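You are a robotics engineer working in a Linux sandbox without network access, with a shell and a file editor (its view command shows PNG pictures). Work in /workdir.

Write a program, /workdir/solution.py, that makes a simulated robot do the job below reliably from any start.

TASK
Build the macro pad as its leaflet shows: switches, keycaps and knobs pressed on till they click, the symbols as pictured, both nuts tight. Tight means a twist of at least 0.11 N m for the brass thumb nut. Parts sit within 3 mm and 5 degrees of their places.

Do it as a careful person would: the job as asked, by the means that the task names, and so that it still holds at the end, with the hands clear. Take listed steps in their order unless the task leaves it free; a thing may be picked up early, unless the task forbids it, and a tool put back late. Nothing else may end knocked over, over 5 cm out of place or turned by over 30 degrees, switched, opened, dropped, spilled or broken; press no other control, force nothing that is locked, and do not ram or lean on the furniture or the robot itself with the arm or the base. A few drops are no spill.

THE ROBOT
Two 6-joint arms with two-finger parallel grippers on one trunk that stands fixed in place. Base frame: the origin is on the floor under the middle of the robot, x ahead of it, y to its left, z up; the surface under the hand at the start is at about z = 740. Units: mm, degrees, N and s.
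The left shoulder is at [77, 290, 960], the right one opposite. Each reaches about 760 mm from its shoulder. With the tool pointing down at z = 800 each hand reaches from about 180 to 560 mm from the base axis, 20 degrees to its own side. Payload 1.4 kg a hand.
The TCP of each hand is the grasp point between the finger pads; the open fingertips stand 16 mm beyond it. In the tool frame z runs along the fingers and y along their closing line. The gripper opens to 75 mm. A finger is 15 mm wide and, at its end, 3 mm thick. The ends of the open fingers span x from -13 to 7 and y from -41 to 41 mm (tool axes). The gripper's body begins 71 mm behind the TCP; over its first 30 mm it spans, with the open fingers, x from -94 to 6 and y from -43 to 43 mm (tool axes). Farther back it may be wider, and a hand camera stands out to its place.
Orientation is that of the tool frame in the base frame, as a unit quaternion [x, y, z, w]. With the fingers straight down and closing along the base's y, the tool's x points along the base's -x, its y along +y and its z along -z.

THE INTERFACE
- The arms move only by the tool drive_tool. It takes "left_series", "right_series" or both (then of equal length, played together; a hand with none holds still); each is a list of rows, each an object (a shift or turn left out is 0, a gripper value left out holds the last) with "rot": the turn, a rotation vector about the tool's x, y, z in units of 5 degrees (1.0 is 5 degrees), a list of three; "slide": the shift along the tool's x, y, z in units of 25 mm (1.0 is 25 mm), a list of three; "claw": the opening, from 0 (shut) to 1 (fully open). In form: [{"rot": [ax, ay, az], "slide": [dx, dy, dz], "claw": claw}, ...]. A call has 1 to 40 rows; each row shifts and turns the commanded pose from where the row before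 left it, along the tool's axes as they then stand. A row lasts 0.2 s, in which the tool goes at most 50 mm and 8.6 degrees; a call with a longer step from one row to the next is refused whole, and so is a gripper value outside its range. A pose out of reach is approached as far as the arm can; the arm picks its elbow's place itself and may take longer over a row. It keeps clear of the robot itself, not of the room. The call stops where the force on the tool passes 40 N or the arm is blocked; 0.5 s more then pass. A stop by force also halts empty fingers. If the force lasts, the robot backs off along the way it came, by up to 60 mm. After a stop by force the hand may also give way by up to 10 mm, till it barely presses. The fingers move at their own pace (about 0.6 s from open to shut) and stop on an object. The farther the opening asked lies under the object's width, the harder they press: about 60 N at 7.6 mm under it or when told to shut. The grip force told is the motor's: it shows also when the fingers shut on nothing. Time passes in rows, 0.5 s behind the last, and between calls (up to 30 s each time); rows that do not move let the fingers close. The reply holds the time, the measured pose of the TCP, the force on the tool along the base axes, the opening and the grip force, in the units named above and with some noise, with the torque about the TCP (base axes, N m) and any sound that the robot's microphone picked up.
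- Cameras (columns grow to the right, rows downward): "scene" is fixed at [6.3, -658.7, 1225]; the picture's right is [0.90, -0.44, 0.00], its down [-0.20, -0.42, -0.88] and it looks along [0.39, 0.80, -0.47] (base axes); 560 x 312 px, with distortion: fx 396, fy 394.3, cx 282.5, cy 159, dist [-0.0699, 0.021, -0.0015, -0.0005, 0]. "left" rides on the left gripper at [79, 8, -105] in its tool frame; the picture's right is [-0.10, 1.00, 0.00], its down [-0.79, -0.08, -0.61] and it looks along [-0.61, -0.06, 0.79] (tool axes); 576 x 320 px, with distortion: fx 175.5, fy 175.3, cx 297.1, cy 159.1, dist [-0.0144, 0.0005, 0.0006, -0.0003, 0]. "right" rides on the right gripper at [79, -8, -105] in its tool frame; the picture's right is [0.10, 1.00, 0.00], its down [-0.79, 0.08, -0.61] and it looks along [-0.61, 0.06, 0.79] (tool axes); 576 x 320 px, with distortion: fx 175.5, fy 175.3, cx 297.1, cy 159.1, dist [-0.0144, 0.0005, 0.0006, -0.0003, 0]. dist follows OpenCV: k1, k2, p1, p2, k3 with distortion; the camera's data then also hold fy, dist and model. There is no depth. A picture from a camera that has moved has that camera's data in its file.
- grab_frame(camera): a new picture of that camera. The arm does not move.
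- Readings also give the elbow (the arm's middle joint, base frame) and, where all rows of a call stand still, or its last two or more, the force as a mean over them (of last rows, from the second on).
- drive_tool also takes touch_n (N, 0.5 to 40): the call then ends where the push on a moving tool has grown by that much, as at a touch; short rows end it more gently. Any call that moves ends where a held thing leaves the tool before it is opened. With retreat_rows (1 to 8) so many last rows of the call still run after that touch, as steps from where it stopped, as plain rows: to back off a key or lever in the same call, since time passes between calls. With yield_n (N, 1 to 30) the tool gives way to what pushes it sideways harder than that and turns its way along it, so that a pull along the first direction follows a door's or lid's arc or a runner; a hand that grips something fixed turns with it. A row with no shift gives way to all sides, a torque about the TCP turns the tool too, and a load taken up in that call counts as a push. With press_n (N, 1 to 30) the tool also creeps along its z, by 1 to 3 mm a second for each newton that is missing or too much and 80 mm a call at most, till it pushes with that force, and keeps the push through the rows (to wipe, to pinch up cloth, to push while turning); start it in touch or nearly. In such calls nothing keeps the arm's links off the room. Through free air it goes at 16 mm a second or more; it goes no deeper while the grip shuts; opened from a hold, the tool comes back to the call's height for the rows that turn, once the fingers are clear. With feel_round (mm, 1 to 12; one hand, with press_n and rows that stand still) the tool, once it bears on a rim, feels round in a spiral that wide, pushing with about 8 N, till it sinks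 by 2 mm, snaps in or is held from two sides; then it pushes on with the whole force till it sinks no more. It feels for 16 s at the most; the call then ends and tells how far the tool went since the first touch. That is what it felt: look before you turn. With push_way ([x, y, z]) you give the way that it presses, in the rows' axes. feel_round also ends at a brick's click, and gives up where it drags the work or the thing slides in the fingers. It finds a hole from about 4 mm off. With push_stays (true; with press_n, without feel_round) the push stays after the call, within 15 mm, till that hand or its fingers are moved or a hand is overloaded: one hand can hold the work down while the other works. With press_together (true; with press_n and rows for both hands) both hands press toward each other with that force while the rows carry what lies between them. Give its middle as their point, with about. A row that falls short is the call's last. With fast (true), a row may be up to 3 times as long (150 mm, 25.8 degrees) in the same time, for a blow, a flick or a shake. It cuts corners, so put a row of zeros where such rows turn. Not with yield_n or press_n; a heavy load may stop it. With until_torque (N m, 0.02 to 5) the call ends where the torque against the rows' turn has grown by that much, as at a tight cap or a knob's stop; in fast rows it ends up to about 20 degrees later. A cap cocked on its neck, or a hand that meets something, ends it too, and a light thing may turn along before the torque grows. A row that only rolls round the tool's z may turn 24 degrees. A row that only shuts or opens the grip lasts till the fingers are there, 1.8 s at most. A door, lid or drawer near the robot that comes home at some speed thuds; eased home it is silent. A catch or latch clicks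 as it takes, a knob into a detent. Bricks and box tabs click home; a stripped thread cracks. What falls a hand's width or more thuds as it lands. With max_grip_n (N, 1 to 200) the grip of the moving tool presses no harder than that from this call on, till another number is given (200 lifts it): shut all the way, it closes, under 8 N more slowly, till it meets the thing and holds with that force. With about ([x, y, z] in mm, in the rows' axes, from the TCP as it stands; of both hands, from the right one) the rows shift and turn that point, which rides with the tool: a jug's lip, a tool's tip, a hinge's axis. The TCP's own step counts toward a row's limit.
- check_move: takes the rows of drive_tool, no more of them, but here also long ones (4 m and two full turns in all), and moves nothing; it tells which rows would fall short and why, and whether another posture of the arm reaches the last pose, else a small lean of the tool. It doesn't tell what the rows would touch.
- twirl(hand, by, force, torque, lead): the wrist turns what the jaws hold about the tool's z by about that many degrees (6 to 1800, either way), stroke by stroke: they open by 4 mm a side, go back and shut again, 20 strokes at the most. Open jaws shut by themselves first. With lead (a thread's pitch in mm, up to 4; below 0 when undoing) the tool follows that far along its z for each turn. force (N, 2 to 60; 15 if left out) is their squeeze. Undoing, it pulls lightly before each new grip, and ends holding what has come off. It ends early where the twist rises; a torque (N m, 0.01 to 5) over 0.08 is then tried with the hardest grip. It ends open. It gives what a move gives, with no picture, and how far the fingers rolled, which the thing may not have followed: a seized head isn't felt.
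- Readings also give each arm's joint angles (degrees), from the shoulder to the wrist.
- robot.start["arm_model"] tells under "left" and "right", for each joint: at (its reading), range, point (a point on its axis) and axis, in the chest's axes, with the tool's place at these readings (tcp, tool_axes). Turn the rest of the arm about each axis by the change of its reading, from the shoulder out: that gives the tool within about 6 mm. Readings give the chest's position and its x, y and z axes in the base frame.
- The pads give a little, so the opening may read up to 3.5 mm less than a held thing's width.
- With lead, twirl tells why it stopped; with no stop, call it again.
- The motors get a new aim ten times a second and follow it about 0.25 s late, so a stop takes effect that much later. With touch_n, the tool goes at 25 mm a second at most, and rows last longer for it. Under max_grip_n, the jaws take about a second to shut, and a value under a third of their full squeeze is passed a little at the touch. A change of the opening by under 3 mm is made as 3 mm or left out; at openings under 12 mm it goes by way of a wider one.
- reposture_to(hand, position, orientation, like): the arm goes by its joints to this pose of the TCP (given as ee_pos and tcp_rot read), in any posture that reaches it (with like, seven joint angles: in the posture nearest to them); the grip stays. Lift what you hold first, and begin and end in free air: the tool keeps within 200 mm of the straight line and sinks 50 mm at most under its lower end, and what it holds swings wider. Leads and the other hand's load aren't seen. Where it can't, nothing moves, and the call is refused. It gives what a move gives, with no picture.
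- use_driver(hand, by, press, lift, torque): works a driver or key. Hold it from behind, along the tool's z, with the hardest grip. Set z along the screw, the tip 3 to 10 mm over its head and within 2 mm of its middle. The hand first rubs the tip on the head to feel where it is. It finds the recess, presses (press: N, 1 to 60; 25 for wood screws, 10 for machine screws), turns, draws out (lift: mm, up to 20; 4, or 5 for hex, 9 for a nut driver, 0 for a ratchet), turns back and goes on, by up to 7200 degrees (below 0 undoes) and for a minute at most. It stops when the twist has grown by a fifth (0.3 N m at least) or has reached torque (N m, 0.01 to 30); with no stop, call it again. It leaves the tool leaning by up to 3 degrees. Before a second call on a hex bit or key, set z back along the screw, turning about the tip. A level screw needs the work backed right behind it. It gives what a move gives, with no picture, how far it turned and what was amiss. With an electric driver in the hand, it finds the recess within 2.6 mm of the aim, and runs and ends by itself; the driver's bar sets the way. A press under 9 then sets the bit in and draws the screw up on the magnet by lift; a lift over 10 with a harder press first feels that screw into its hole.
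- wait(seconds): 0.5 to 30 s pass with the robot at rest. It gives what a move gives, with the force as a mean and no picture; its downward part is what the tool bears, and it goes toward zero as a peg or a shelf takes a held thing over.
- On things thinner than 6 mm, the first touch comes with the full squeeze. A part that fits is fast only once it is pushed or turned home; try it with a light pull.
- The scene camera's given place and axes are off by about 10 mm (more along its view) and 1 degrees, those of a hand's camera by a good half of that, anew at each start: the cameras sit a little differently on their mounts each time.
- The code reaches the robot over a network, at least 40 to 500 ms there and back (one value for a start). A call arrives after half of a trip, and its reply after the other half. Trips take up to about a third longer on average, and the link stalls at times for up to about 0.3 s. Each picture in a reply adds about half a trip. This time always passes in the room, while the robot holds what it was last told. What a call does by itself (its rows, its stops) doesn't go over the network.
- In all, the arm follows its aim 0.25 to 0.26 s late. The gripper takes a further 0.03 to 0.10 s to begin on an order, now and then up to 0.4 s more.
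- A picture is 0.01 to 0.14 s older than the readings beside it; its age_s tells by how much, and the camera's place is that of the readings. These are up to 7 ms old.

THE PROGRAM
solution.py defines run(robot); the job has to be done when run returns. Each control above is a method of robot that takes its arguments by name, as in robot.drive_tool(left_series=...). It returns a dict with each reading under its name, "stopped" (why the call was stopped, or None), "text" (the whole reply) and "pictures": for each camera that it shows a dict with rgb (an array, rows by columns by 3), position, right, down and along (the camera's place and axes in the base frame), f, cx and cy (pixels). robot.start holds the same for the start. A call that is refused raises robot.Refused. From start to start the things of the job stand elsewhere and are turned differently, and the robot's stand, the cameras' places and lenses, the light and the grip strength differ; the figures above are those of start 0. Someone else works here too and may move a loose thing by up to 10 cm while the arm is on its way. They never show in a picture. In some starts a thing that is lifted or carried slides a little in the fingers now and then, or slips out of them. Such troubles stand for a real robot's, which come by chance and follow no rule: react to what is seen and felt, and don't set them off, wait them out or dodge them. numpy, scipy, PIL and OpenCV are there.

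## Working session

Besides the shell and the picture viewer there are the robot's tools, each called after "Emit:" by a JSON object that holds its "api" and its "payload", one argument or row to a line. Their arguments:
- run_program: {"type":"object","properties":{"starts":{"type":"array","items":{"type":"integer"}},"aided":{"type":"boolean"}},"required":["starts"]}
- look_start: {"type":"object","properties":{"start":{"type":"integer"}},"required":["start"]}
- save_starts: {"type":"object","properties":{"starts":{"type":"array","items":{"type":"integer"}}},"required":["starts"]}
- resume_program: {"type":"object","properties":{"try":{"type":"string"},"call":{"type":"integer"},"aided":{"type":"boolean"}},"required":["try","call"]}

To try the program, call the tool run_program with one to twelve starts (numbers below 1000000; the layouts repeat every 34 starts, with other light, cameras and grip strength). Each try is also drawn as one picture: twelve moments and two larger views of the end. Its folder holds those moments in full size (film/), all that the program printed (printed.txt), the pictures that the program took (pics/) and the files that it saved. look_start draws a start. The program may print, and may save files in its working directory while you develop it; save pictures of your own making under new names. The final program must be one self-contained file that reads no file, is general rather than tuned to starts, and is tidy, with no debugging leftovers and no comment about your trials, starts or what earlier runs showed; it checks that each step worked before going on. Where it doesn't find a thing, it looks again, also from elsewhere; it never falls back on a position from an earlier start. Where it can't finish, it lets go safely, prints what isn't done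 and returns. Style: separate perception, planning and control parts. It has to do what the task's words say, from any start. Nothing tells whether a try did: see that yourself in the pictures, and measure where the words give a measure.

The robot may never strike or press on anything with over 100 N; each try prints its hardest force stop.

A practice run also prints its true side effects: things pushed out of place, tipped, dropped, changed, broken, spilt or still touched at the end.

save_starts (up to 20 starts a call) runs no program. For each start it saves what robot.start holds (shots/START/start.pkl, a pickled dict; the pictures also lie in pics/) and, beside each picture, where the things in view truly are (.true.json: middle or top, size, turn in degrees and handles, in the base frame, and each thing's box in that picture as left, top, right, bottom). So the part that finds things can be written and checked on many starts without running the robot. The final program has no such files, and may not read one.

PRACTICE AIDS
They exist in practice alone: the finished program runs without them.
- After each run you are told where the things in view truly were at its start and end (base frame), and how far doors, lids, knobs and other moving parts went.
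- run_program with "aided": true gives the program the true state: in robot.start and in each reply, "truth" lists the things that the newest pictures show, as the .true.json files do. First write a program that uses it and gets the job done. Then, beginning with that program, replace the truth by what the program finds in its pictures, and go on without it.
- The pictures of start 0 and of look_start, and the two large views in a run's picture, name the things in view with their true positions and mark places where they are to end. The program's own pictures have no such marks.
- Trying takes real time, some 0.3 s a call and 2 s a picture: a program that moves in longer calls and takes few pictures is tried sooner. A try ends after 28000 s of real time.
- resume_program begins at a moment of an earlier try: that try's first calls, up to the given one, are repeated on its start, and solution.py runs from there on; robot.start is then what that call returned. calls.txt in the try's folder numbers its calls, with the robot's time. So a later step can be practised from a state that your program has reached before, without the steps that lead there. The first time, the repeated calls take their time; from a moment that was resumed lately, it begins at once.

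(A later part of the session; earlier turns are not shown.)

```bash
cd /workdir; cat src/d_parts.py; cat src/b_models.py
```

```text
# =============================================================================
# Perception: the small parts, by drawing them and comparing with the pictures
# =============================================================================
def mat_colour(picture):
    """The mat's colour in this picture, by which all other colours are measured; the usual one if it shows none."""
    if picture.light is None:
        spots = np.array([(x, y, 0) for x in (-105, -100, -12, 98, 106) for y in range(-280, 281, 10)]
                         + [(x, y, 0) for x in range(-80, 81, 20) for y in (-280, -180, -150, 150, 180, 280)], float)
        uv = picture.project(spots)
        clear = picture.shows(uv[None])[0] & (picture.local(spots)[:, 2] > 30)
        clear &= ~behind(picture.eye, spots + 0.5 * UP, picture.scenery)
        picture.light = np.median(picture.sample(uv[None, clear])[0], 0) if clear.sum() > 10 else picture.usual_light
    return picture.light


def shades(colours, reference):
    """Colours against a reference, as redness, blueness and brightness."""
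    red, green, blue = np.moveaxis(np.log((colours + 6) / (reference + 6)), -1, 0)
    return np.stack([red - green, blue - green, (red + green + blue) / 3], -1)


def oddness(pictures, kind, middle):
    """How badly the colour round this point suits a kind of part, in squared deviations."""
    core = middle + np.array(np.meshgrid(*[(-4, -2, 0, 2, 4)] * 2, (-3, 0, 3))).reshape(3, -1).T
    seen = np.vstack([shades(p.sample(p.project(core)[None])[0], mat_colour(p)) for p in pictures])
    mean, deviation = LOOKS[kind.name]
    return (((np.median(seen, 0) - mean) / deviation) ** 2).sum()


def smoothing(count, sigma):
    weights = np.exp(-0.5 * ((np.arange(count)[:, None] - np.arange(count)) / sigma) ** 2)
    return (weights / weights.sum(1, keepdims=True)).astype(np.float32)


class Patch:
    """The piece of a picture round a part. Each face of the part may take a colour of its own, near that of
    its material, and each face of the known things round it any; slow changes, such as shadows, count little."""
    FINE, NOISE, FIRM, KEEP = 3, 0.07, 0.001, 0.15

    def __init__(self, picture, middle, radius=17.0):
        self.picture, self.middle = picture, np.array(middle, float)
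        ball = picture.project(middle + radius * np.vstack([np.eye(3), -np.eye(3), unit(corners([-1] * 3, [1] * 3))]))
        self.low = np.floor(ball.min(0))
        self.size = tuple(np.clip(np.ceil(ball.max(0)) - self.low + 1, 8, 80).astype(int)[::-1])
        height, width = self.size
        self.uv = self.low + np.stack(np.meshgrid(np.arange(width), np.arange(height)), -1)
        self.valid = picture.shows(self.uv).astype(np.float32)
        self.pixel = (np.arange(height * self.FINE)[:, None] // self.FINE * width
                      + np.arange(width * self.FINE) // self.FINE).ravel()
        self.blur, self.wide = ([smoothing(n, sigma) for n in self.size] for sigma in (picture.blur, 2.0))
        self.norm = (1 - self.KEEP) / (self.wide[0] @ self.valid @ self.wide[1].T + 1e-6)
        self.light = mat_colour(picture).astype(np.float32)
        self.seen = self._detail(self._cut(np.zeros((1, 2)))[0])
        self.backdrop, self.screen = self._scenery()
        self.plain = self._paint(KINDS[0], self.backdrop)[0]

    def _cut(self, shifts):
        """The patch at each of these shifts: shifts by colours by rows by columns."""
        uv = (self.uv + shifts[:, None, None]).reshape(-1, self.size[1], 2)
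        return np.moveaxis((self.picture.sample(uv) / self.light).reshape(len(shifts), *self.size, 3), -1, 1)

    def _detail(self, layers):
        layers = layers * self.valid
        layers = layers - self.wide[0] @ layers @ self.wide[1].T * self.norm * self.valid
        return layers.reshape(*layers.shape[:-2], -1)

    def _fine(self, points):
        """Where these points fall on the fine grid, in sixteenths."""
        uv = (self.picture.project(points) - self.low + 0.5) * self.FINE - 0.5
        return np.rint(np.clip(uv, -999, 999) * 16).astype(np.int32)

    def _scenery(self):
        """Labels for the faces of the known things, and where those stand in front of the part."""
        labels, screen = np.zeros((2, *np.multiply(self.size, self.FINE)), np.uint8)
        label = Kind.LABELS
        for T, half in self.picture.scenery:
            middle, eye = apply(inverse(T), [self.middle, self.picture.eye])
            near = np.array([np.maximum(middle - 60, -half), np.minimum(middle + 60, half)])
            apart = np.abs(middle) > half
            in_front = apart.any() and (np.sign(middle) * eye < half)[apart].all()
            for axis in np.flatnonzero((np.abs(eye) > half) & (near[0] <= near[1]).all()):
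                face, label = near.copy(), label - 1
                face[:, axis] = np.sign(eye[axis]) * half[axis]
                outline = cv2.convexHull(self._fine(apply(T, corners(*face))))
                cv2.fillConvexPoly(labels, outline, label, shift=4)
                if in_front:
                    cv2.fillConvexPoly(screen, outline, 255, shift=4)
        return labels, screen

    def _labels(self, kind, T, alone=False):
        eye = (self.picture.eye - T[:3, 3]) @ T[:3, :3]
        faces = np.flatnonzero(((eye - kind.middles) * kind.normals).sum(1) > 0)
        uv = self._fine(apply(T, kind.points))
        labels = np.zeros_like(self.backdrop) if alone else self.backdrop.copy()
        for i in faces[np.argsort(-np.abs(kind.middles[faces, 2] - eye[2]))]:
            cv2.fillConvexPoly(labels, uv[kind.spans[i]], kind.labels[i], shift=4)
        return labels if alone else cv2.copyTo(self.backdrop, self.screen, labels)

    def _layers(self, kind, labels):
        """The labels in view, the detail that each adds to the picture and how firm its colour is."""
        labels = labels.ravel()
        used = np.flatnonzero(np.bincount(labels))
        index = np.zeros(used[-1] + 1, int)
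        index[used] = np.arange(len(used))
        cover = np.bincount(index[labels] * self.valid.size + self.pixel, minlength=len(used) * self.valid.size)
        cover = cover.astype(np.float32).reshape(-1, *self.size) / self.FINE ** 2
        firm = kind.firmness[used] * (self.FIRM * ((cover * self.valid).sum((1, 2)) + 2))[:, None, None]
        return used, self._detail(self.blur[0] @ cover @ self.blur[1].T), firm

    @staticmethod
    def _normal(weighted, layers, firm):
        normal = np.einsum("ij,kl->ikjl", weighted @ layers.T, np.eye(3))
        each = np.arange(len(layers))
        normal[each, :, each, :] += firm
        return normal.reshape(3 * len(layers), -1)

    def scanner(self, places):
        """A function that tells, for a part at each of these places, how much of the detail it explains."""
        stack = self._detail(self._cut(self.picture.project(places) - self.picture.project(self.middle)))
        energy = (stack ** 2).sum((1, 2)).mean()
        plain = (stack @ self._detail(self.valid)) ** 2 / ((self._detail(self.valid) ** 2).sum() + 1e-6)

        def scan(kind, R):
            T = pose(R, self.middle + (kind.depth(R) - 8) * UP)
            used, layers, firm = self._layers(kind, self._labels(kind, T, alone=True))
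            pull = np.einsum("ikl,il->ik", firm, kind.colours[used])
            match = (stack.reshape(-1, layers.shape[1]) @ layers.T).reshape(len(places), 3, -1)
            match = (match.transpose(0, 2, 1) + pull).reshape(len(places), -1)
            explained = (match.T * np.linalg.solve(self._normal(layers, layers, firm), match.T)).sum(0)
            return (explained - (pull * kind.colours[used]).sum() - plain.sum(1)) / np.sqrt(energy + 1e-6)

        return scan

    def _paint(self, kind, labels):
        """Finds the best colours for these labels, and what is then left unexplained."""
        used, layers, firm = self._layers(kind, labels)
        pull, weight = np.einsum("ikl,il->ik", firm, kind.colours[used]), np.ones(self.valid.size, np.float32)
        for _ in range(2):
            weighted = layers * weight
            colours = np.linalg.solve(self._normal(weighted, layers, firm), (weighted @ self.seen.T + pull).ravel())
            colours = colours.reshape(-1, 3)
            rest = self.seen - colours.T.astype(np.float32) @ layers
            weight = 1 / (1 + (rest ** 2).sum(0) / self.NOISE ** 2)
        odd = colours - kind.colours[used]
        palette = kind.colours.astype(np.float32)
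        palette[used] = colours
        cost = np.einsum("ik,ikl,il", odd, firm, odd) / self.NOISE ** 2 - np.log(weight).sum()
        return cost, (palette, layers, rest, weight)

    def explain(self, kind, T):
        """What a part in this pose gains over no part at all."""
        cost, state = self._paint(kind, self._labels(kind, T))
        return self.plain - cost, state

    def draw(self, kind, T, palette):
        image = cv2.resize(palette.take(self._labels(kind, T), 0), self.size[::-1], interpolation=cv2.INTER_AREA)
        return self.blur[0] @ np.moveaxis(image, -1, 0) @ self.blur[1].T

    def slope(self, kind, pairs, state):
        """Normal equations for steps from the first toward the second pose of each pair."""
        palette, layers, rest, weight = state
        J = self._detail(np.array([self.draw(kind, b, palette) - self.draw(kind, a, palette) for a, b in pairs])) / 2
        weighted = layers * weight
        J = J - J @ weighted.T @ np.linalg.inv(weighted @ layers.T + 3 * np.eye(len(layers), dtype=np.float32)) @ layers
        pull = (J * weight).reshape(len(J), -1) / self.NOISE ** 2
        return pull @ J.reshape(len(J), -1).T, pull @ rest.ravel()


def fit_part(patches, kind, T, moves, limits, rounds=5):
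    """Refines a part's pose by the nudges `moves`, each about as often as its limit says at the most.
    Returns what the part explains of the patches, and the pose."""
    def judge(x):
        found = [patch.explain(kind, nudged(T, x @ moves)) for patch in patches]
        return sum(gain for gain, _ in found) - ((x / limits) ** 2).sum(), x, [state for _, state in found]

    gain, x, states = judge(np.zeros(len(moves)))
    for _ in range(rounds):
        pairs = [(nudged(T, x @ moves - move), nudged(T, x @ moves + move)) for move in moves]
        normal, pull = np.diag(0.2 + 1.0 / limits ** 2), -x / limits ** 2
        for patch, state in zip(patches, states):
            more = patch.slope(kind, pairs, state)
            normal, pull = normal + more[0], pull + more[1]
        step = np.linalg.solve(normal, pull)
        trials = (judge(x + stride * step) for stride in (2.5, 1))
        better = next((trial for trial in trials if trial[0] > gain), None)
        if better is None:
            break
        gain, x, states = better
    return gain, nudged(T, x @ moves)


def freedoms(kind, T, tipping=True, slack=(4.0, 4.0, 1.0), slack_deg=8.0):
    """The nudges (0.4 mm or 2.5 degrees) that a part standing or lying about may take, and their limits."""
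    axes = list(T[:3, :2].T) * bool(tipping) + [T[:3, 2]] * bool(kind.period)
    moves = [np.r_[0.4 * axis, 0, 0, 0] for axis in np.eye(3)] + [np.r_[0, 0, 0, np.radians(2.5) * a] for a in axes]
    return np.array(moves), np.r_[np.divide(slack, 0.4), [slack_deg / 2.5] * len(axes)]


def resting(kind, R, xy, floor=ground):
    return pose(R, np.r_[xy[:2], floor(xy) + kind.depth(R)])


def scan_kinds(pictures, kinds, xy, reach, floor):
    """For every kind and attitude the best place round xy: (score, kind, pose), the best first."""
    steps = np.arange(-reach, reach + 0.1, 1.5)
    places = np.array([(xy[0] + x, xy[1] + y, 8) for x in steps for y in steps if np.hypot(x, y) < reach + 1])
    places[:, 2] += floor(places)
    middle = np.r_[xy[:2], floor(xy) + 8]
    scanners = [Patch(picture, middle).scanner(places) for picture in pictures]
    found = []
    for kind in kinds:
        for R in kind.attitudes():
            scores = sum(scan(kind, R) for scan in scanners)
            found.append((scores.max(), kind, resting(kind, R, places[scores.argmax()], floor)))
    return sorted(found, key=lambda entry: -entry[0])


def same_way(kind, A, B):
    """Whether two poses of a part differ too little to be told apart by a rough search."""
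    turned = wrap(yaw_of(inverse(A) @ B), kind.period) if kind.period and tilt_of(A) < 1 else 0
    return A[:3, 2] @ B[:3, 2] > 0.85 and abs(turned) < 40


def likely_kinds(pictures, kinds, middle):
    """The kinds whose colour is seen at or near this point."""
    near = middle + np.array([(0, 0, 0), (4, 0, 0), (-4, 0, 0), (0, 4, 0), (0, -4, 0)])
    odd = np.array([min(oddness(pictures, kind, point) for point in near) for kind in kinds])
    return [kind for kind, value in zip(kinds, odd) if value < odd.min() + 22]


def recognise(pictures, kinds, xy, reach=9.0, floor=ground):
    """What lies round xy, and how: (merit for each picture, kind, pose), the best first."""
    kinds = likely_kinds(pictures, kinds, np.r_[xy[:2], floor(xy) + 8])
    rough = []
    for rank, (_, kind, T) in enumerate(scan_kinds(pictures, kinds, xy, reach, floor)):
        rivals = [U for other, U in rough if other is kind]
        first = not any((tilt_of(U) < 1) == (tilt_of(T) < 1) for U in rivals)
        if not any(same_way(kind, T, U) for U in rivals) and (len(rough) < 4 or first and rank < 60):
            rough.append((kind, T))
    patches = [Patch(picture, rough[0][1][:3, 3], 19) for picture in pictures]

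    def judge(kind, T, rounds):
        tipped = 1 < tilt_of(T) < 179
        gain, T = fit_part(patches, kind, T, *freedoms(kind, T, tipped, (4.0, 4.0, 3.0 if tipped else 1.0)), rounds)
        gain = min(gain / len(patches), 3 * np.median([patch.explain(kind, T)[0] for patch in patches]))
        return gain - 6 * min(oddness(pictures, kind, T[:3, 3]), 40) - 8 * (tilt_of(T) > 1), kind, T

    found = sorted((judge(kind, T, 2) for kind, T in rough), key=lambda entry: -entry[0])
    found = [judge(kind, T, 4) if merit > 0.7 * found[0][0] else (merit, kind, T) for merit, kind, T in found]
    return sorted(found, key=lambda entry: -entry[0])


def slid(picture, kind, T, slack=1.0):
    """What a part explains of one picture, and its pose, when it may only slide on the level."""
    moves = np.c_[0.4 * np.eye(3)[:2], np.zeros((2, 3))]
    return fit_part([Patch(picture, T[:3, 3])], kind, T, moves, np.full(2, slack / 0.4), 4)


def seen_height(pictures, seat):
    """The height of a part's underside as the pictures show it, or None if it is not upright in its seat."""
    kind = seat.kind
    patches = [Patch(picture, seat.at((seat.home + seat.mouth) / 2)[:3, 3], 21) for picture in pictures]

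    def explained(T):
        return np.mean([patch.explain(kind, T)[0] for patch in patches])

    T = max((seat.at(height) for height in np.arange(seat.home, seat.mouth + 0.5)), key=explained)
    T = fit_part(patches, kind, T, np.c_[0.4 * np.eye(3), np.zeros((3, 3))], np.array([0.7, 0.7, 5.0]))[1]
    level = T[2, 3] - kind.height / 2
    _, _, rival = recognise(pictures, [kind], T[:3, 3], 4.5, lambda xy: np.full(xy.shape[:-1], level))[0]
    astray = tilt_of(rival) > 15 or np.linalg.norm((rival[:3, 3] - T[:3, 3])[:2]) > 3
    log("   height", explained(T), explained(rival), T[:3, 3] - seat.at(0)[:3, 3], rival, pictures)
    if explained(T) > 50 and not (astray and explained(rival) > 1.3 * explained(T) + 30):
        return T[2, 3] - seat.at(0)[2, 3]
    return None


def symbol_votes(picture, kind, T):
    """How well a keycap's symbol suits the picture at each quarter turn; one picture's say is limited."""
    T = slid(picture, kind, T)[1]
    gains = np.array([slid(picture, kind, T @ pose(rot_z(90 * quarter)))[0] for quarter in range(4)])
    return np.maximum(gains - gains.max(), -40)


# =============================================================================
# What the things look like (mm). The world frame lies in the middle of the
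# board's top: x toward the leaflet, y along the board to the left, z up.
# =============================================================================
TABLE_Z = -12.0
BOARD = np.array([120.0, 300.0])          # half sizes
MAT = np.array([114.0, 294.0])
PADS = [(75, 275), (75, 225), (75, 175), (10, 250), (10, 200)]
PAD_HALF, PAD_HEIGHT = 7.0, 3.5
RAILS_Y, RAIL = (-85.0, 85.0), np.array([28.0, 7.0])
FRAME_X, CASE_X = -60.0, 55.0             # where the kit's board carries them
LEAFLET, LEAFLET_LEAN = (210.0, 297.0), 26.0   # half its width and its height; degrees from the vertical

# The case's frame lies in the middle of its top, the wooden frame's in the middle of its underside.
PLATE = np.array([28.0, 133.0])
CASE_HEIGHT, CASE_FEET, FRAME_HEIGHT, RAIL_HEIGHT = 20.0, 1.5, 6.0, 10.0
SOCKETS_Y = 44.0 + 19.05 * np.array([2, 1, 0, -1, -2])
SOCKET_HALF = 7.2
SHAFTS_Y, SHAFT_HEIGHT = (-35.0, -75.0), 16.0
STUDS_Y, STUD_HEIGHT = (118.0, -118.0), 14.0
WINDOW_Y, WINDOW = 44.0, np.array([10.0, 48.1])

# A finger in the tool frame: its flat front, then (z, x of its back edge, thickness) from the tip upward.
FINGER_FRONT, FINGER_TIP, WIDEST = 7.0, 16.0, 75.0
FINGER = np.array([(16, -4, 2.85), (-12, -25, 7.7), (-47.6, -45, 21.9), (-62, -52, 25)])
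PALM = np.array([(-94, -47, -135), (8, 47, -62)], float)
SLIDEWAY = np.array([(-91, -63, -141), (3, 63, -101)], float)
CAMERA = np.array([(62, -26, -128), (98, 26, -92)], float)
WRIST = np.array([(-35, -35, -230), (35, 35, -135)], float)
PLINTH = (162.0, 872.0)                   # the front and the top of what the arms stand on, in the base frame
SHOULDER_ROOM = 88.0                      # how near the camera may come to its own arm's shoulder


def ground(points):
    """The height of the table, the board or one of its pads under these points."""
    xy = np.asarray(points, float)[..., :2]
    on_pad = (np.abs(xy[..., None, :] - PADS).max(-1) < PAD_HALF).any(-1)
    return np.where((np.abs(xy) < BOARD).all(-1), on_pad * PAD_HEIGHT, TABLE_Z)


def material(colour, brightness, tint, gloss=0.0, mirror=0.0):
    """Mean and inverse covariance of a face's colour, as a multiple of the mat's. A mirror may show the wood."""
    colour, wood = np.array(colour, float), mirror * np.array([0.3, -0.1, -0.45])
    varies = brightness ** 2 * np.outer(colour, colour) + np.outer(wood, wood) + gloss ** 2 + tint ** 2 * np.eye(3)
    return colour, np.linalg.inv(varies)


MATERIALS = {
    "ground": material((1, 1, 1), 3, 3),
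    "black": material((0.35, 0.33, 0.33), 0.4, 0.05),
    "hole": material((0.25, 0.2, 0.15), 0.5, 0.12),
    "milky": material((1.5, 1.35, 1.25), 0.35, 0.08),
    "stem": material((1.1, 0.35, 0.3), 0.35, 0.1, 0.1),
    "knurl": material((0.8, 0.48, 0.14), 0.8, 0.1, 0.1),
    "brass": material((1.3, 0.9, 0.3), 1.4, 0.15, 0.9),
    "steel wall": material((0.75, 0.75, 0.7), 0.6, 0.1, mirror=1.0),
    "steel rim": material((1.4, 1.3, 1.2), 0.7, 0.15, mirror=0.5),
    "steel": material((1.0, 0.93, 0.87), 1.1, 0.1, mirror=0.4),
    "ink": material((0.4, 0.35, 0.25), 0.5, 0.15),
    "paint": material((1.8, 1.7, 1.6), 0.3, 0.15),
    "white": material((1.6, 1.45, 1.35), 0.35, 0.08),
    "green": material((0.45, 0.95, 0.5), 0.35, 0.08, 0.1),
    "red": material((1.4, 0.35, 0.3), 0.35, 0.08, 0.1),
    "blue": material((0.35, 0.6, 1.1), 0.35, 0.08, 0.1),
    "yellow": material((1.7, 1.2, 0.25), 0.35, 0.1, 0.1),
}


# The middling colour of each kind of part against the mat's (see `shades`), and how much it varies.
LOOKS = {
    "switch": ((0.15, -0.07, -0.1), (0.09, 0.04, 0.3)),
    "nut": ((0.29, -0.91, -0.78), (0.05, 0.12, 0.2)),
    "knob": ((0.05, -0.03, 0.0), (0.03, 0.04, 0.3)),
    "white keycap": ((0.06, -0.08, 0.25), (0.03, 0.035, 0.17)),
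    "green keycap": ((-0.57, -0.43, -0.36), (0.11, 0.07, 0.25)),
    "red keycap": ((0.99, -0.13, -0.49), (0.16, 0.06, 0.25)),
    "blue keycap": ((-0.34, 0.43, -0.42), (0.1, 0.08, 0.25)),
    "yellow keycap": ((0.23, -1.08, -0.25), (0.05, 0.12, 0.15)),
}


def square(half, z):
    return np.array([(half, -half, z), (half, half, z), (-half, half, z), (-half, -half, z)], float)


def circle(radius, z, count=16):
    angles = np.linspace(0, 2 * np.pi, count, endpoint=False)
    radius *= 1 + 3.3 / count ** 2
    return np.c_[radius * np.cos(angles), radius * np.sin(angles), np.full(count, z)]


def walls(low, high, stuff):
    """The faces between two rings, as (corners, material)."""
    return [(np.array([low[i - 1], low[i], high[i], high[i - 1]]), stuff) for i in range(len(low))]


def block(low, high, stuff, ends=None):
    return walls(low, high, stuff) + [(low[::-1], ends or stuff), (high, ends or stuff)]


def sectors(ring, stuff, count=4):
    """A round, shiny top in pieces, as it is seldom lit evenly."""
    closed, step = np.vstack([ring, ring[:1]]), len(ring) // count
    return [(np.vstack([ring.mean(0), closed[i:i + step + 1]]), stuff) for i in range(0, len(ring), step)]


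def bar(left, right, half_left, half_right):
    """A piece of a symbol that is symmetric about the x axis."""
    return [(left, -half_left), (right, -half_right), (right, half_right), (left, half_left)]


class Kind:
    """A kind of small part: blocks stacked along z, the origin in the middle. `period` is the turn about z
    that leaves it as it was (0: any) and `tilts` are the ways in which it may lie."""
    LABELS = 255                          # those that no face takes are left for what lies round the part

    def __init__(self, name, family, count, height, width, period, tilts, faces):
        self.name, self.family, self.count, self.period, self.tilts = name, family, count, period, tilts
        self.height, self.width = height, width
        self.rests = [tilt for tilt in tilts if tilt % 180 == 0 or tilt > 60]
        faces = [(points - height / 2 * UP, stuff) for points, stuff in faces]
        self.points = np.vstack([points for points, _ in faces])
        ends = np.cumsum([len(points) for points, _ in faces])
        self.spans = [slice(a, b) for a, b in zip(np.r_[0, ends], ends)]
        self.middles = np.array([points.mean(0) for points, _ in faces])
        self.normals = unit([np.cross(np.roll(points, 1, 0), points).sum(0) for points, _ in faces])
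        stuffs = ["ground"] + [stuff for _, stuff in faces]
        self.labels = [stuffs.index(stuff) if stuff in ("ink", "paint") else i for i, stuff in enumerate(stuffs)][1:]
        stuffs += ["ground"] * (self.LABELS - len(stuffs))
        self.colours, self.firmness = (np.array([MATERIALS[stuff][i] for stuff in stuffs]) for i in (0, 1))

    def depth(self, R):
        """How far the lowest point lies under the middle."""
        return -(self.points @ R[2]).min()

    def attitudes(self):
        for tilt in self.tilts:
            upright = tilt % 180 == 0
            period = min(self.period, 90 if tilt else 360) if upright else 360
            for yaw in np.arange(0, period or 1, 15 if upright else 20):
                yield rot_z(yaw) @ rot_x(tilt)


def keycap(colour, stuff, *symbol):
    faces = block(square(8.9, 0.3), square(6.85, 12.7), colour) + [(square(2.4, 0)[::-1], "hole")]
    faces += [(np.c_[piece, np.full(len(piece), 12.8)], stuff) for piece in symbol]
    return Kind(f"{colour} keycap", "keycap", 1, 12.7, 18.0, 360, (0, 180, 100, 48), faces)


SWITCH = Kind("switch", "switch", 5, 16.0, 15.4, 90, (0, 80, 105, 35),
              block(square(6.1, 0), square(7.25, 7.6), "black") + block(square(7.25, 7.6), square(5.55, 12.7), "milky")
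              + [(square(3.4, 12.8), "stem")] + block(square(1.7, 12.8), square(1.7, 15.2), "stem"))
NUT = Kind("nut", "nut", 2, 14.0, 17.0, 0, (0, 180, 90, 45),
           block(circle(6, 0, 12), circle(6, 4, 12), "knurl", "brass")
           + block(circle(8.45, 4), circle(8.45, 14), "knurl", "brass")[:-1] + sectors(circle(8.45, 14), "brass")
           + [(circle(2.5, 14.1, 8), "hole"), (circle(2.5, -0.1, 8)[::-1], "hole")])
KNOB = Kind("knob", "knob", 2, 17.0, 21.5, 0, (0, 180, 88, 45),
            walls(circle(10.8, 0), circle(10.6, 16.1), "steel wall")
            + walls(circle(10.6, 16.1), circle(9.7, 17), "steel rim")
            + sectors(circle(9.7, 17), "steel")
            + [(circle(10.8, 0)[::-1], "steel wall"), (circle(3.2, -0.1, 8)[::-1], "hole")])
# From left to right on the finished pad; each symbol stands upright when its x points to the right.
KEYCAPS = [keycap("white", "ink", bar(-3.4, -2.1, 3.2, 3.2), bar(-1.9, 3.3, 0, 3.2)),
           keycap("green", "paint", bar(-2.5, 4.3, 3.9, 0)),
           keycap("red", "paint", bar(-4.8, -2.6, 1.4, 1.4), bar(-2.6, 0.1, 1.4, 3.7), bar(1.1, 4.9, 0.75, 0.75)),
           keycap("blue", "paint", bar(-4.6, 1.5, 2.5, 2.5), bar(1.2, 4.7, 0, 2.5)),
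           keycap("yellow", "ink", [(-2.6, -3.6), (2.6, -3.6), (2.6, 0.2), (-2.6, 0.2)],
                  [(-4.1, 0.1), (4.1, 0.1), (0, 4.2)])]
KINDS = [SWITCH, NUT, KNOB] + KEYCAPS
```

Emit:
{"api": "run_program", "payload": {
  "starts": [24,2,6,8,9,11],
  "aided": true
}}

```text
start 24: the program ran to its end; ended at 2113 s after 1209 calls; force stops 0; side effects: none; picture: runs/042_start24/film.png
truly, at the start (base frame, mm): wooden top frame middle [415.0, -70.0, 765.0], turned -90.0 degrees; key switch middle [346.0, 131.0, 748.0], turned -177.0 degrees; key switch middle [448.0, 137.0, 760.0], turned -5.0 degrees; key switch middle [475.0, 281.0, 748.0], turned -95.0 degrees; key switch middle [585.0, 104.0, 760.0], turned -141.0 degrees; key switch middle [429.0, 246.0, 748.0], turned 5.0 degrees; brass thumb nut middle [341.0, 23.0, 747.0], turned -173.0 degrees; brass thumb nut middle [587.0, -2.0, 759.0], turned 30.0 degrees; white keycap middle [610.0, -148.0, 746.0], turned 93.0 degrees; green keycap middle [633.0, -98.0, 746.0], turned -98.0 degrees; red keycap middle [397.0, -346.0, 758.0], turned 84.0 degrees; blue keycap middle [370.0, -423.0, 746.0], turned -176.0 degrees; yellow keycap middle [572.0, -287.0, 758.0], turned -78.0 degrees; encoder knob middle [381.0, -236.0, 760.0], turned 76.0 degrees; encoder knob middle [440.0, -288.0, 760.0], turned 140.0 degrees; macro pad board middle [475.0, -70.0, 751.0], turned -90.0 degrees
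truly, at the end (base frame, mm): wooden top frame middle [495.0, -71.0, 775.0], turned -89.0 degrees; key switch middle [494.0, -64.0, 774.0], turned -179.0 degrees; key switch middle [493.0, 12.0, 774.0], turned 1.0 degrees; key switch middle [494.0, -45.0, 774.0], turned -89.0 degrees; key switch middle [494.0, -26.0, 774.0], turned -179.0 degrees; key switch middle [493.0, -7.0, 774.0], turned 0.0 degrees; brass thumb nut middle [493.0, 48.0, 785.0], turned 41.0 degrees; brass thumb nut middle [496.0, -188.0, 785.0], turned -106.0 degrees; white keycap middle [493.0, 12.0, 785.0], turned -89.0 degrees; green keycap middle [493.0, -7.0, 785.0], turned -90.0 degrees; red keycap middle [494.0, -26.0, 785.0], turned -89.0 degrees; blue keycap middle [494.0, -45.0, 785.0], turned -90.0 degrees; yellow keycap middle [494.0, -64.0, 785.0], turned -89.0 degrees; encoder knob middle [495.0, -104.0, 787.0], turned 92.0 degrees; encoder knob middle [495.0, -144.0, 787.0], turned 170.0 degrees
failed [] left 0 calls 1209

start 2: the program ran to its end; ended at 2379 s after 1139 calls; force stops 0; side effects: none; picture: runs/042_start2/film.png
truly, at the start (base frame, mm): wooden top frame middle [365.0, -120.0, 765.0], turned -90.0 degrees; key switch middle [554.0, 155.0, 748.0], turned 178.0 degrees; key switch middle [415.0, 42.0, 760.0], turned 57.0 degrees; key switch middle [598.0, -158.0, 748.0], turned -117.0 degrees; key switch middle [363.0, 57.0, 760.0], turned -73.0 degrees; key switch middle [408.0, 177.0, 760.0], turned 150.0 degrees; brass thumb nut middle [287.0, -194.0, 747.0], turned 84.0 degrees; brass thumb nut middle [586.0, 70.0, 747.0], turned -65.0 degrees; white keycap middle [265.0, -101.0, 746.0], turned -113.0 degrees; green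 keycap middle [427.0, -308.0, 758.0], turned -116.0 degrees; red keycap middle [628.0, -379.0, 746.0], turned 160.0 degrees; blue keycap middle [481.0, -447.0, 746.0], turned 39.0 degrees; yellow keycap middle [282.0, -420.0, 746.0], turned -120.0 degrees; encoder knob middle [295.0, -281.0, 751.0], turned -88.0 degrees; encoder knob middle [447.0, -350.0, 760.0], turned -11.0 degrees; macro pad board middle [425.0, -120.0, 751.0], turned -90.0 degrees
truly, at the end (base frame, mm): wooden top frame middle [470.0, -119.0, 775.0], turned -95.0 degrees; key switch middle [554.0, 154.0, 748.0], turned 178.0 degrees; key switch middle [475.0, -57.0, 774.0], turned 175.0 degrees; key switch middle [474.0, -76.0, 774.0], turned -94.0 degrees; key switch middle [477.0, -38.0, 774.0], turned -5.0 degrees; key switch middle [472.0, -95.0, 774.0], turned 175.0 degrees; brass thumb nut middle [287.0, -194.0, 747.0], turned 84.0 degrees; brass thumb nut middle [586.0, 70.0, 747.0], turned -65.0 degrees; white keycap middle [265.0, -101.0, 746.0], turned -113.0 degrees; green keycap middle [427.0, -308.0, 758.0], turned -116.0 degrees; red keycap middle [628.0, -379.0, 746.0], turned 160.0 degrees; blue keycap middle [481.0, -447.0, 746.0], turned 39.0 degrees; yellow keycap middle [282.0, -420.0, 746.0], turned -120.0 degrees; encoder knob middle [295.0, -281.0, 751.0], turned -88.0 degrees; encoder knob middle [447.0, -350.0, 760.0], turned -11.0 degrees; macro pad board middle [425.0, -120.0, 751.0], turned -90.0 degrees
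trying again: the case is not where it was
trying again: the switch does not lie well in the fingers
trying again: the switch does not lie well in the fingers
trying again: the switch does not go in
trying again: the switch does not lie well in the fingers
trying again: the switch does not lie well in the fingers
trying again: the switch does not lie well in the fingers
trying again: the switch does not lie well in the fingers
trying again: the switch does not lie well in the fingers
trying again: the switch does not lie well in the fingers
trying again: the switch does not lie well in the fingers
trying again: the switch does not lie well in the fingers
trying again: the nut does not lie well in the fingers
trying again: the nut does not lie well in the fingers
trying again: the nut does not lie well in the fingers
trying again: the nut does not lie well in the fingers
trying again: the nut does not lie well in the fingers
trying again: the nut does not lie well in the fingers
trying again: the nut does not lie well in the fingers
trying again: the nut does not lie well in the fingers
failed ['switch 5', 'nut 1'] left 8 calls 1139

start 6: the program ran to its end; ended at 2186 s after 1062 calls; force stops 0; side effects: none; picture: runs/042_start6/film.png
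truly, at the start (base frame, mm): wooden top frame middle [315.0, -20.0, 765.0], turned -90.0 degrees; key switch middle [536.0, -123.0, 748.0], turned 8.0 degrees; key switch middle [516.0, 21.0, 748.0], turned -179.0 degrees; key switch middle [348.0, 139.0, 760.0], turned -141.0 degrees; key switch middle [231.0, 173.0, 748.0], turned 13.0 degrees; key switch middle [443.0, 350.0, 748.0], turned 10.0 degrees; brass thumb nut middle [466.0, 303.0, 747.0], turned 150.0 degrees; brass thumb nut middle [218.0, 244.0, 747.0], turned 69.0 degrees; white keycap middle [540.0, -203.0, 746.0], turned -102.0 degrees; green keycap middle [506.0, -162.0, 752.0], turned 134.0 degrees; red keycap middle [219.0, -264.0, 746.0], turned 65.0 degrees; blue keycap middle [250.0, -347.0, 746.0], turned -94.0 degrees; yellow keycap middle [575.0, -378.0, 746.0], turned 170.0 degrees; encoder knob middle [525.0, -45.0, 748.0], turned -39.0 degrees; encoder knob middle [538.0, -319.0, 748.0], turned 143.0 degrees; macro pad board middle [375.0, -20.0, 751.0], turned -90.0 degrees
truly, at the end (base frame, mm): wooden top frame middle [435.0, -19.0, 775.0], turned -89.0 degrees; key switch middle [435.0, 24.0, 774.0], turned 0.0 degrees; key switch middle [435.0, 5.0, 774.0], turned -180.0 degrees; key switch middle [435.0, 63.0, 774.0], turned -179.0 degrees; key switch middle [435.0, -14.0, 774.0], turned 0.0 degrees; key switch middle [435.0, 43.0, 774.0], turned 0.0 degrees; brass thumb nut middle [434.0, 98.0, 785.0], turned 101.0 degrees; brass thumb nut middle [437.0, -138.0, 785.0], turned 2.0 degrees; white keycap middle [435.0, 63.0, 785.0], turned -90.0 degrees; green keycap middle [435.0, 43.0, 785.0], turned -90.0 degrees; red keycap middle [435.0, 24.0, 785.0], turned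 -89.0 degrees; blue keycap middle [435.0, 5.0, 785.0], turned -90.0 degrees; yellow keycap middle [435.0, -14.0, 785.0], turned -90.0 degrees; encoder knob middle [436.0, -94.0, 787.0], turned -83.0 degrees; encoder knob middle [436.0, -54.0, 787.0], turned -171.0 degrees
trying again: the green keycap is not where it was
failed [] left 0 calls 1062

start 8: the program ran to its end; ended at 2488 s after 1319 calls; force stops 0; side effects: none; picture: runs/042_start8/film.png
truly, at the start (base frame, mm): wooden top frame middle [365.0, -70.0, 765.0], turned -90.0 degrees; key switch middle [313.0, 168.0, 760.0], turned 35.0 degrees; key switch middle [581.0, 245.0, 748.0], turned -59.0 degrees; key switch middle [307.0, 216.0, 760.0], turned 109.0 degrees; key switch middle [288.0, 49.0, 748.0], turned -21.0 degrees; key switch middle [557.0, 8.0, 748.0], turned 7.0 degrees; brass thumb nut middle [418.0, 264.0, 747.0], turned -155.0 degrees; brass thumb nut middle [583.0, 138.0, 747.0], turned -56.0 degrees; white keycap middle [392.0, -280.0, 758.0], turned 144.0 degrees; green keycap middle [597.0, -99.0, 746.0], turned 15.0 degrees; red keycap middle [552.0, -349.0, 754.0], turned -115.0 degrees; blue keycap middle [297.0, -399.0, 746.0], turned -67.0 degrees; yellow keycap middle [474.0, -323.0, 758.0], turned -22.0 degrees; encoder knob middle [284.0, -32.0, 751.0], turned 100.0 degrees; encoder knob middle [524.0, -416.0, 748.0], turned -21.0 degrees; macro pad board middle [425.0, -70.0, 751.0], turned -90.0 degrees
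truly, at the end (base frame, mm): wooden top frame middle [457.0, -59.0, 775.0], turned -88.0 degrees; brass thumb nut middle [452.0, 59.0, 785.0], turned 144.0 degrees; brass thumb nut middle [460.0, -177.0, 785.0], turned -56.0 degrees; white keycap middle [453.0, 23.0, 785.0], turned -89.0 degrees; green keycap middle [454.0, 4.0, 785.0], turned -87.0 degrees; red keycap middle [455.0, -15.0, 785.0], turned -86.0 degrees; blue keycap middle [455.0, -34.0, 785.0], turned -89.0 degrees; yellow keycap middle [456.0, -53.0, 785.0], turned -89.0 degrees; encoder knob middle [458.0, -133.0, 787.0], turned -152.0 degrees; encoder knob middle [457.0, -93.0, 787.0], turned 26.0 degrees
trying again: the red keycap is not where it was
failed [] left 0 calls 1319

start 9: the program ran to its end; ended at 2626 s after 1377 calls; force stops 0; side effects: none; picture: runs/042_start9/film.png
truly, at the start (base frame, mm): wooden top frame middle [365.0, -20.0, 765.0], turned -90.0 degrees; key switch middle [284.0, 183.0, 748.0], turned 160.0 degrees; key switch middle [520.0, 246.0, 760.0], turned -153.0 degrees; key switch middle [596.0, 159.0, 748.0], turned 148.0 degrees; key switch middle [431.0, 302.0, 748.0], turned -105.0 degrees; key switch middle [467.0, 275.0, 760.0], turned 94.0 degrees; brass thumb nut middle [262.0, -133.0, 747.0], turned 2.0 degrees; brass thumb nut middle [452.0, 341.0, 747.0], turned 5.0 degrees; white keycap middle [263.0, -11.0, 746.0], turned -66.0 degrees; green keycap middle [573.0, -35.0, 746.0], turned -81.0 degrees; red keycap middle [398.0, -277.0, 758.0], turned 174.0 degrees; blue keycap middle [437.0, -317.0, 758.0], turned 165.0 degrees; yellow keycap middle [537.0, -274.0, 758.0], turned 149.0 degrees; encoder knob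 middle [283.0, -158.0, 751.0], turned -82.0 degrees; encoder knob middle [565.0, -348.0, 748.0], turned -14.0 degrees; macro pad board middle [425.0, -20.0, 751.0], turned -90.0 degrees
truly, at the end (base frame, mm): wooden top frame middle [447.0, -18.0, 775.0], turned -92.0 degrees; key switch middle [448.0, 7.0, 774.0], turned 178.0 degrees; key switch middle [451.0, 64.0, 774.0], turned 178.0 degrees; key switch middle [448.0, -12.0, 774.0], turned 178.0 degrees; brass thumb nut middle [443.0, -136.0, 785.0], turned -25.0 degrees; brass thumb nut middle [452.0, 100.0, 785.0], turned -61.0 degrees; white keycap middle [451.0, 64.0, 785.0], turned -92.0 degrees; green keycap middle [450.0, 45.0, 785.0], turned -93.0 degrees; red keycap middle [449.0, 26.0, 785.0], turned -92.0 degrees; blue keycap middle [448.0, 7.0, 785.0], turned -92.0 degrees; yellow keycap middle [448.0, -12.0, 785.0], turned -92.0 degrees; encoder knob middle [353.0, -45.0, 760.0], turned 111.0 degrees; encoder knob middle [446.0, -52.0, 787.0], turned 36.0 degrees
trying again: the switch is not where it was
trying again: a pose is out of reach
trying again: the knob is not where it was
trying again: the knob is not where it was
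trying again: the knob is not where it was
trying again: the knob is not where it was
trying again: the knob is not where it was
trying again: the knob does not go in
trying again: the knob does not go in
trying again: the knob does not go in
failed ['knob 2'] left 0 calls 1377

start 11: the program ran to its end; ended at 2265 s after 1093 calls; force stops 0; side effects: none; picture: runs/042_start11/film.png
truly, at the start (base frame, mm): wooden top frame middle [315.0, 30.0, 765.0], turned -90.0 degrees; key switch middle [239.0, 329.0, 748.0], turned -144.0 degrees; key switch middle [521.0, 286.0, 748.0], turned -139.0 degrees; key switch middle [524.0, 325.0, 748.0], turned -127.0 degrees; key switch middle [215.0, 293.0, 747.0], turned 137.0 degrees; key switch middle [239.0, 61.0, 748.0], turned 113.0 degrees; brass thumb nut middle [500.0, 365.0, 747.0], turned -178.0 degrees; brass thumb nut middle [262.0, 114.0, 759.0], turned 32.0 degrees; white keycap middle [281.0, -129.0, 758.0], turned 80.0 degrees; green keycap middle [259.0, 14.0, 758.0], turned -81.0 degrees; red keycap middle [569.0, -225.0, 746.0], turned 34.0 degrees; blue keycap middle [206.0, -265.0, 746.0], turned -51.0 degrees; yellow keycap middle [525.0, -275.0, 746.0], turned -22.0 degrees; encoder knob middle [533.0, 17.0, 748.0], turned -148.0 degrees; encoder knob middle [465.0, -233.0, 760.0], turned -90.0 degrees; macro pad board middle [375.0, 30.0, 751.0], turned -90.0 degrees
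truly, at the end (base frame, mm): wooden top frame middle [433.0, 30.0, 775.0], turned -90.0 degrees; brass thumb nut middle [433.0, -88.0, 785.0], turned 177.0 degrees; brass thumb nut middle [435.0, 148.0, 785.0], turned -30.0 degrees; white keycap middle [435.0, 112.0, 785.0], turned -91.0 degrees; green keycap middle [434.0, 93.0, 785.0], turned -90.0 degrees; red keycap middle [434.0, 74.0, 785.0], turned -89.0 degrees; blue keycap middle [434.0, 55.0, 785.0], turned -90.0 degrees; yellow keycap middle [434.0, 36.0, 785.0], turned -91.0 degrees; encoder knob middle [434.0, -44.0, 787.0], turned 151.0 degrees; encoder knob middle [434.0, -4.0, 787.0], turned -60.0 degrees
failed [] left 0 calls 1093
```

```bash
cd /workdir; grep -nE "DONE|FAILED|TROUBLE|plan|closed|reply" runs/042_start2/log.txt | cut -c1-230 | head -120
```

```text
7:20 DONE finding the board clock 45 real 24 cpu 3
33:138 DONE finding the parts clock 506 real 392 cpu 95
34:138 plan drag 1 [29.7 -118.0 19.9] 0.00 right -90.0 0.00 
40:155 plan drag 0 [29.7 117.8 19.9] 0.00 left 60.0 0.00 
51:182 plan drag 0 [29.3 117.5 19.9] 0.02 left 60.0 0.00 
61:199 reply left hand out of reach, approached as far as the arm can: row 4 (row 4: joint 4 at its end (1 is at the shoulder); short by 8.0 mm and 3.0 degrees) 
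63:200 reply left hand out of reach, approached as far as the arm can: row 3 (row 3: joint 4 at its end (1 is at the shoulder); short by 21.0 mm and 6.0 degrees) 
66:202 reply left hand out of reach, approached as far as the arm can: row 5 (row 5: joint 4 at its end (1 is at the shoulder); short by 4.0 mm and 2.0 degrees) 
69:204 reply left hand out of reach, approached as far as the arm can: row 6 (row 6: joint 4 at its end (1 is at the shoulder); short by 9.0 mm and 4.0 degrees) 
72:206 reply left hand out of reach, approached as far as the arm can: row 5 (row 5: joint 4 at its end (1 is at the shoulder); short by 7.0 mm and 3.0 degrees) 
76:211 plan drag 0 [29.6 129.7 19.9] 1.43 left -75.0 20.0 
77:212 reply left hand out of reach, approached as far as the arm can: row 1 (row 1: joint 4 at its end (1 is at the shoulder); short by 3.0 mm and 1.0 degrees) 
79:217 TROUBLE the case is not where it was 
83:224 plan drag 0 [29.5 117.4 19.9] 0.77 left 0.00 10.0 
105:255 DONE drawing the case nearer clock 719 real 512 cpu 98
106:255 plan fit switch [-17.0 296.9 8.2]y60t0 (left y-30 l0 o24 sq1 c0.0) 0.00 -90.0 
111:269 closed 0.00 14.5 [-0.8 0.0 0.4][0.1 0.3 -0.3] [1.9 0.0 13.8] wanted [1.5 0.0 14.2] <sw [-17 297 8] y150 t0> case[4.2 39.8]11.1
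112:270 TROUBLE the switch does not lie well in the fingers 
119:284 plan fit switch [-61.8 177.2 8.0]y17t0 (right y17 l10 o24 sq1 c0.5) 1.97 90.0 
121:304 closed 14.4 14.5 [-0.2 -0.1 0.5][-0.1 0.2 0.4] [3.8 0.0 15.7] wanted [3.1 0.0 15.0] <sw [-62 177 8] y-73 t0> case[45.4 0.2]-5.1
133:325 plan press 0.82 right 75.0 10.0 
138:344 reply heard: snap 
139:345 DONE switch 1 clock 902 real 650 cpu 122
140:345 plan fit switch [-9.8 162.1 8.0]y57t0 (right y-33 l10 o24 sq1 c0.0) 1.41 90.0 
142:354 closed 14.4 14.5 [-0.3 0.0 -0.1][-0.0 -0.0 -1.1] [4.6 0.0 13.9] wanted [3.1 0.0 15.0] <sw [-10 162 8] y57 t0> case[45.1 0.1]-4.8
154:376 plan press 0.00 right -60.0 0.00 
158:387 reply heard: snap 
159:388 DONE switch 2 clock 985 real 718 cpu 130
160:388 plan fit switch [-16.8 296.9 8.2]y60t0 (left y-30 l30 o24 sq1 c0.0) 3.30 -90.0 
162:416 closed 0.00 14.5 [0.3 -0.3 0.1][0.3 -0.4 -0.2] [4.9 0.0 14.7] wanted [5.0 -0.0 14.7] <sw [-17 297 8] y150 t0> case[45.1 0.1]-4.8
163:417 TROUBLE the switch does not lie well in the fingers 
166:424 plan fit switch [173.2 -37.6 -4.0]y62t0 (right y62 l30 o24 sq1 c0.3) 4.35 90.0 
168:442 closed 14.4 14.5 [-0.7 -0.7 -0.4][0.1 0.3 -1.1] [6.3 0.0 14.0] wanted [5.0 -0.0 14.7] <sw [173 -38 -4] y-117 t0> case[45.0 0.2]-4.8
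200:508 TROUBLE the switch does not go in 
203:517 plan fit switch [-47.4 200.3 8.0]y-35t0 (right y-35 l10 o25 sq1 c0.8) 2.21 90.0 
205:536 closed 14.4 14.5 [0.0 0.2 0.1][-0.1 0.1 0.4] [4.5 0.0 15.2] wanted [3.1 0.0 15.0] <sw [-49 200 8] y147 t0> case[44.7 0.4]-4.7
220:563 plan press 0.60 right -60.0 0.00 
224:571 reply heard: snap 
225:572 DONE switch 3 clock 1310 real 1029 cpu 151
226:572 plan fit switch [-16.8 296.9 8.1]y60t0 (right y60 l30 o24 sq1 c0.0) 3.30 90.0 
228:601 closed 14.4 14.5 [0.7 -0.3 -1.0][-0.2 0.2 -0.1] [4.9 0.0 14.8] wanted [5.0 0.0 14.7] <sw [-17 297 8] y150 t0> case[45.0 0.4]-4.6
246:634 plan press 0.00 right -75.0 0.00 
249:641 reply heard: snap 
250:642 DONE switch 4 clock 1426 real 1135 cpu 157
251:642 plan move switch [129.0 274.5 -3.8]y87t75 (left y-3 l10 o25 sq1 c0.3) [-47.3 273.7 20.3]y120t180 
253:674 closed 0.00 14.5 [-0.6 -0.3 -0.9][0.1 -0.1 1.3] [2.0 0.0 14.2] wanted [1.5 0.0 13.0] <sw [129 275 -4] y178 t79> case[45.4 1.6]-4.7
254:675 TROUBLE the switch does not lie well in the fingers 
258:682 plan move switch [129.0 274.4 -3.9]y87t76 (left y-3 l10 o25 sq1 c1.1) [-47.6 273.6 20.3]y105t180 
260:695 closed 0.00 14.5 [-0.4 0.6 0.7][0.2 0.3 -0.8] [2.0 0.0 12.0] wanted [1.5 0.0 13.0] <sw [129 275 -4] y178 t79> case[45.4 1.7]-4.7
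261:696 TROUBLE the switch does not lie well in the fingers 
264:703 plan move switch [129.0 274.3 -3.8]y88t74 (left y-2 l10 o25 sq1 c1.3) [-48.8 273.7 20.3]y60t180 
266:727 closed 0.00 14.5 [0.6 0.2 0.0][0.1 -0.0 0.4] [0.7 0.0 12.6] wanted [1.5 0.0 13.0] <sw [129 275 -4] y178 t79> case[45.4 1.8]-4.7
267:728 TROUBLE the switch does not lie well in the fingers 
270:735 plan move switch [128.8 274.4 -3.8]y87t75 (left y-3 l20 o25 sq1 c3.8) [-47.6 273.5 21.2]y105t170 
272:745 closed 0.00 14.5 [-0.7 0.2 -0.7][0.2 0.2 0.6] [5.1 0.0 14.3] wanted [4.0 0.0 13.5] <sw [129 275 -4] y178 t79> case[45.5 1.9]-4.7
273:746 TROUBLE the switch does not lie well in the fingers 
276:753 plan move switch [128.8 274.2 -3.8]y86t76 (left y-4 l10 o25 sq1 c1.0) [-48.8 273.7 20.3]y60t180 
278:784 closed 0.00 14.5 [0.6 -0.4 0.6][-0.2 -0.1 -0.2] [-0.3 0.0 12.8] wanted [1.5 0.0 13.0] <sw [129 275 -4] y178 t79> case[45.4 1.8]-4.7
279:785 TROUBLE the switch does not lie well in the fingers 
282:792 plan move switch [128.7 274.3 -3.9]y87t76 (left y-3 l38 o25 sq1 c3.0) [-48.0 278.3 20.9]y90t150 
284:813 closed 1.10 14.5 [-1.0 0.4 -0.8][0.2 0.0 -0.1] [5.4 0.0 13.9] wanted [4.0 0.0 13.5] <sw [129 275 -4] y178 t79> case[45.5 1.8]-4.7
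285:814 TROUBLE the switch does not lie well in the fingers 
288:821 plan move switch [129.1 274.3 -3.7]y88t74 (left y-2 l20 o25 sq1 c2.9) [-47.6 275.7 20.3]y60t170 
290:841 closed 0.00 14.5 [-0.0 -0.4 0.4][-0.1 0.1 -0.4] [2.1 0.0 12.9] wanted [1.5 0.0 13.0] <sw [129 275 -4] y178 t79> case[45.6 1.9]-4.7
291:842 TROUBLE the switch does not lie well in the fingers 
294:849 plan move switch [128.7 273.9 -3.7]y88t78 (left y-2 l10 o25 sq1 c0.3) [-47.6 275.7 20.7]y60t170 
296:861 closed 0.00 14.5 [0.3 0.1 -0.6][0.0 -0.1 -0.7] [1.2 0.0 13.1] wanted [1.5 0.0 13.0] <sw [129 274 -4] y178 t81> case[45.5 1.9]-4.7
297:862 TROUBLE the switch does not lie well in the fingers 
298:862 FAILED switch 5 
301:868 plan frame 0.00 right (90 0.00 0) 
317:895 DONE the frame clock 1926 real 1455 cpu 194
318:895 plan fit nut [160.7 190.5 -4.9]y0t0 (left y-45 l20 o27 sq1 c0.0) 1.43 -105 
320:928 closed 0.00 17.1 [-1.1 -0.5 0.0][0.1 0.5 -0.1] [2.8 0.0 11.3] wanted [4.0 0.0 13.0] <nut [161 190 -5] y-65 t0> case[44.8 1.0]-4.6
321:929 TROUBLE the nut does not lie well in the fingers 
324:936 plan fit nut [160.7 190.2 -4.9]y0t0 (left y-15 l20 o27 sq1 c0.0) 1.49 -30.0 
326:964 closed 0.00 17.0 [1.1 -0.6 1.9][-0.2 -0.6 -0.0] [3.0 0.0 12.4] wanted [4.0 0.0 13.0] <nut [161 190 -5] y-65 t0> case[44.8 0.9]-4.6
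327:965 TROUBLE the nut does not lie well in the fingers 
330:972 plan fit nut [161.0 190.1 -4.9]y0t0 (left y-45 l20 o27 sq1 c0.6) 2.36 -90.0 
332:992 closed 0.00 17.1 [-0.8 -0.3 -0.2][-0.2 -0.2 -0.0] [5.1 0.0 13.8] wanted [4.0 0.0 13.0] <nut [161 190 -5] y-65 t0> case[44.9 0.8]-4.6
333:993 TROUBLE the nut does not lie well in the fingers 
336:1000 plan fit nut [160.4 190.6 -4.9]y0t0 (left y0 l20 o27 sq1 c0.4) 3.18 -90.0 
338:1014 closed 3.30 17.1 [-0.1 -0.1 -0.4][-0.1 -0.1 -0.1] [2.7 0.0 13.2] wanted [4.0 0.0 13.0] <nut [161 190 -5] y-65 t0> case[44.9 0.9]-4.6
339:1015 TROUBLE the nut does not lie well in the fingers 
342:1022 plan fit nut [160.7 190.0 -4.9]y0t0 (left y-15 l20 o27 sq1 c0.1) 1.63 -45.0 
344:1045 closed 4.10 17.0 [0.3 0.8 0.5][0.2 0.1 -0.0] [2.0 0.0 11.9] wanted [4.0 0.0 13.0] <nut [161 190 -5] y-65 t0> case[44.9 0.9]-4.6
345:1046 TROUBLE the nut does not lie well in the fingers 
349:1053 plan fit nut [160.6 190.6 -4.9]y0t0 (left y15 l20 o27 sq1 c1.0) 3.57 -15.0 
352:1081 closed 0.00 17.0 [-0.5 0.5 0.1][0.3 -0.2 0.2] [8.3 0.0 17.2] wanted [4.0 0.0 13.0] <nut [161 190 -5] y-65 t0> case[44.9 0.9]-4.6
353:1082 TROUBLE the nut does not lie well in the fingers 
356:1089 plan fit nut [160.5 190.4 -4.9]y0t0 (left y-15 l20 o27 sq1 c0.1) 1.55 15.0 
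358:1112 closed 0.00 17.0 [0.2 0.3 0.2][0.0 -0.1 0.2] [5.3 0.0 14.4] wanted [4.0 0.0 13.0] <nut [161 190 -5] y-65 t0> case[44.8 0.9]-4.6
359:1113 TROUBLE the nut does not lie well in the fingers 
362:1120 plan fit nut [161.3 189.4 -4.9]y0t0 (left y-30 l30 o27 sq1 c0.1) 3.00 0.00 
364:1136 closed 0.00 17.0 [-0.1 0.7 0.4][-0.0 -0.2 -0.0] [5.1 0.0 11.9] wanted [4.0 0.0 13.0] <nut [161 190 -5] y-65 t0> case[44.9 0.9]-4.6
365:1137 TROUBLE the nut does not lie well in the fingers 
366:1137 FAILED nut 1 
```

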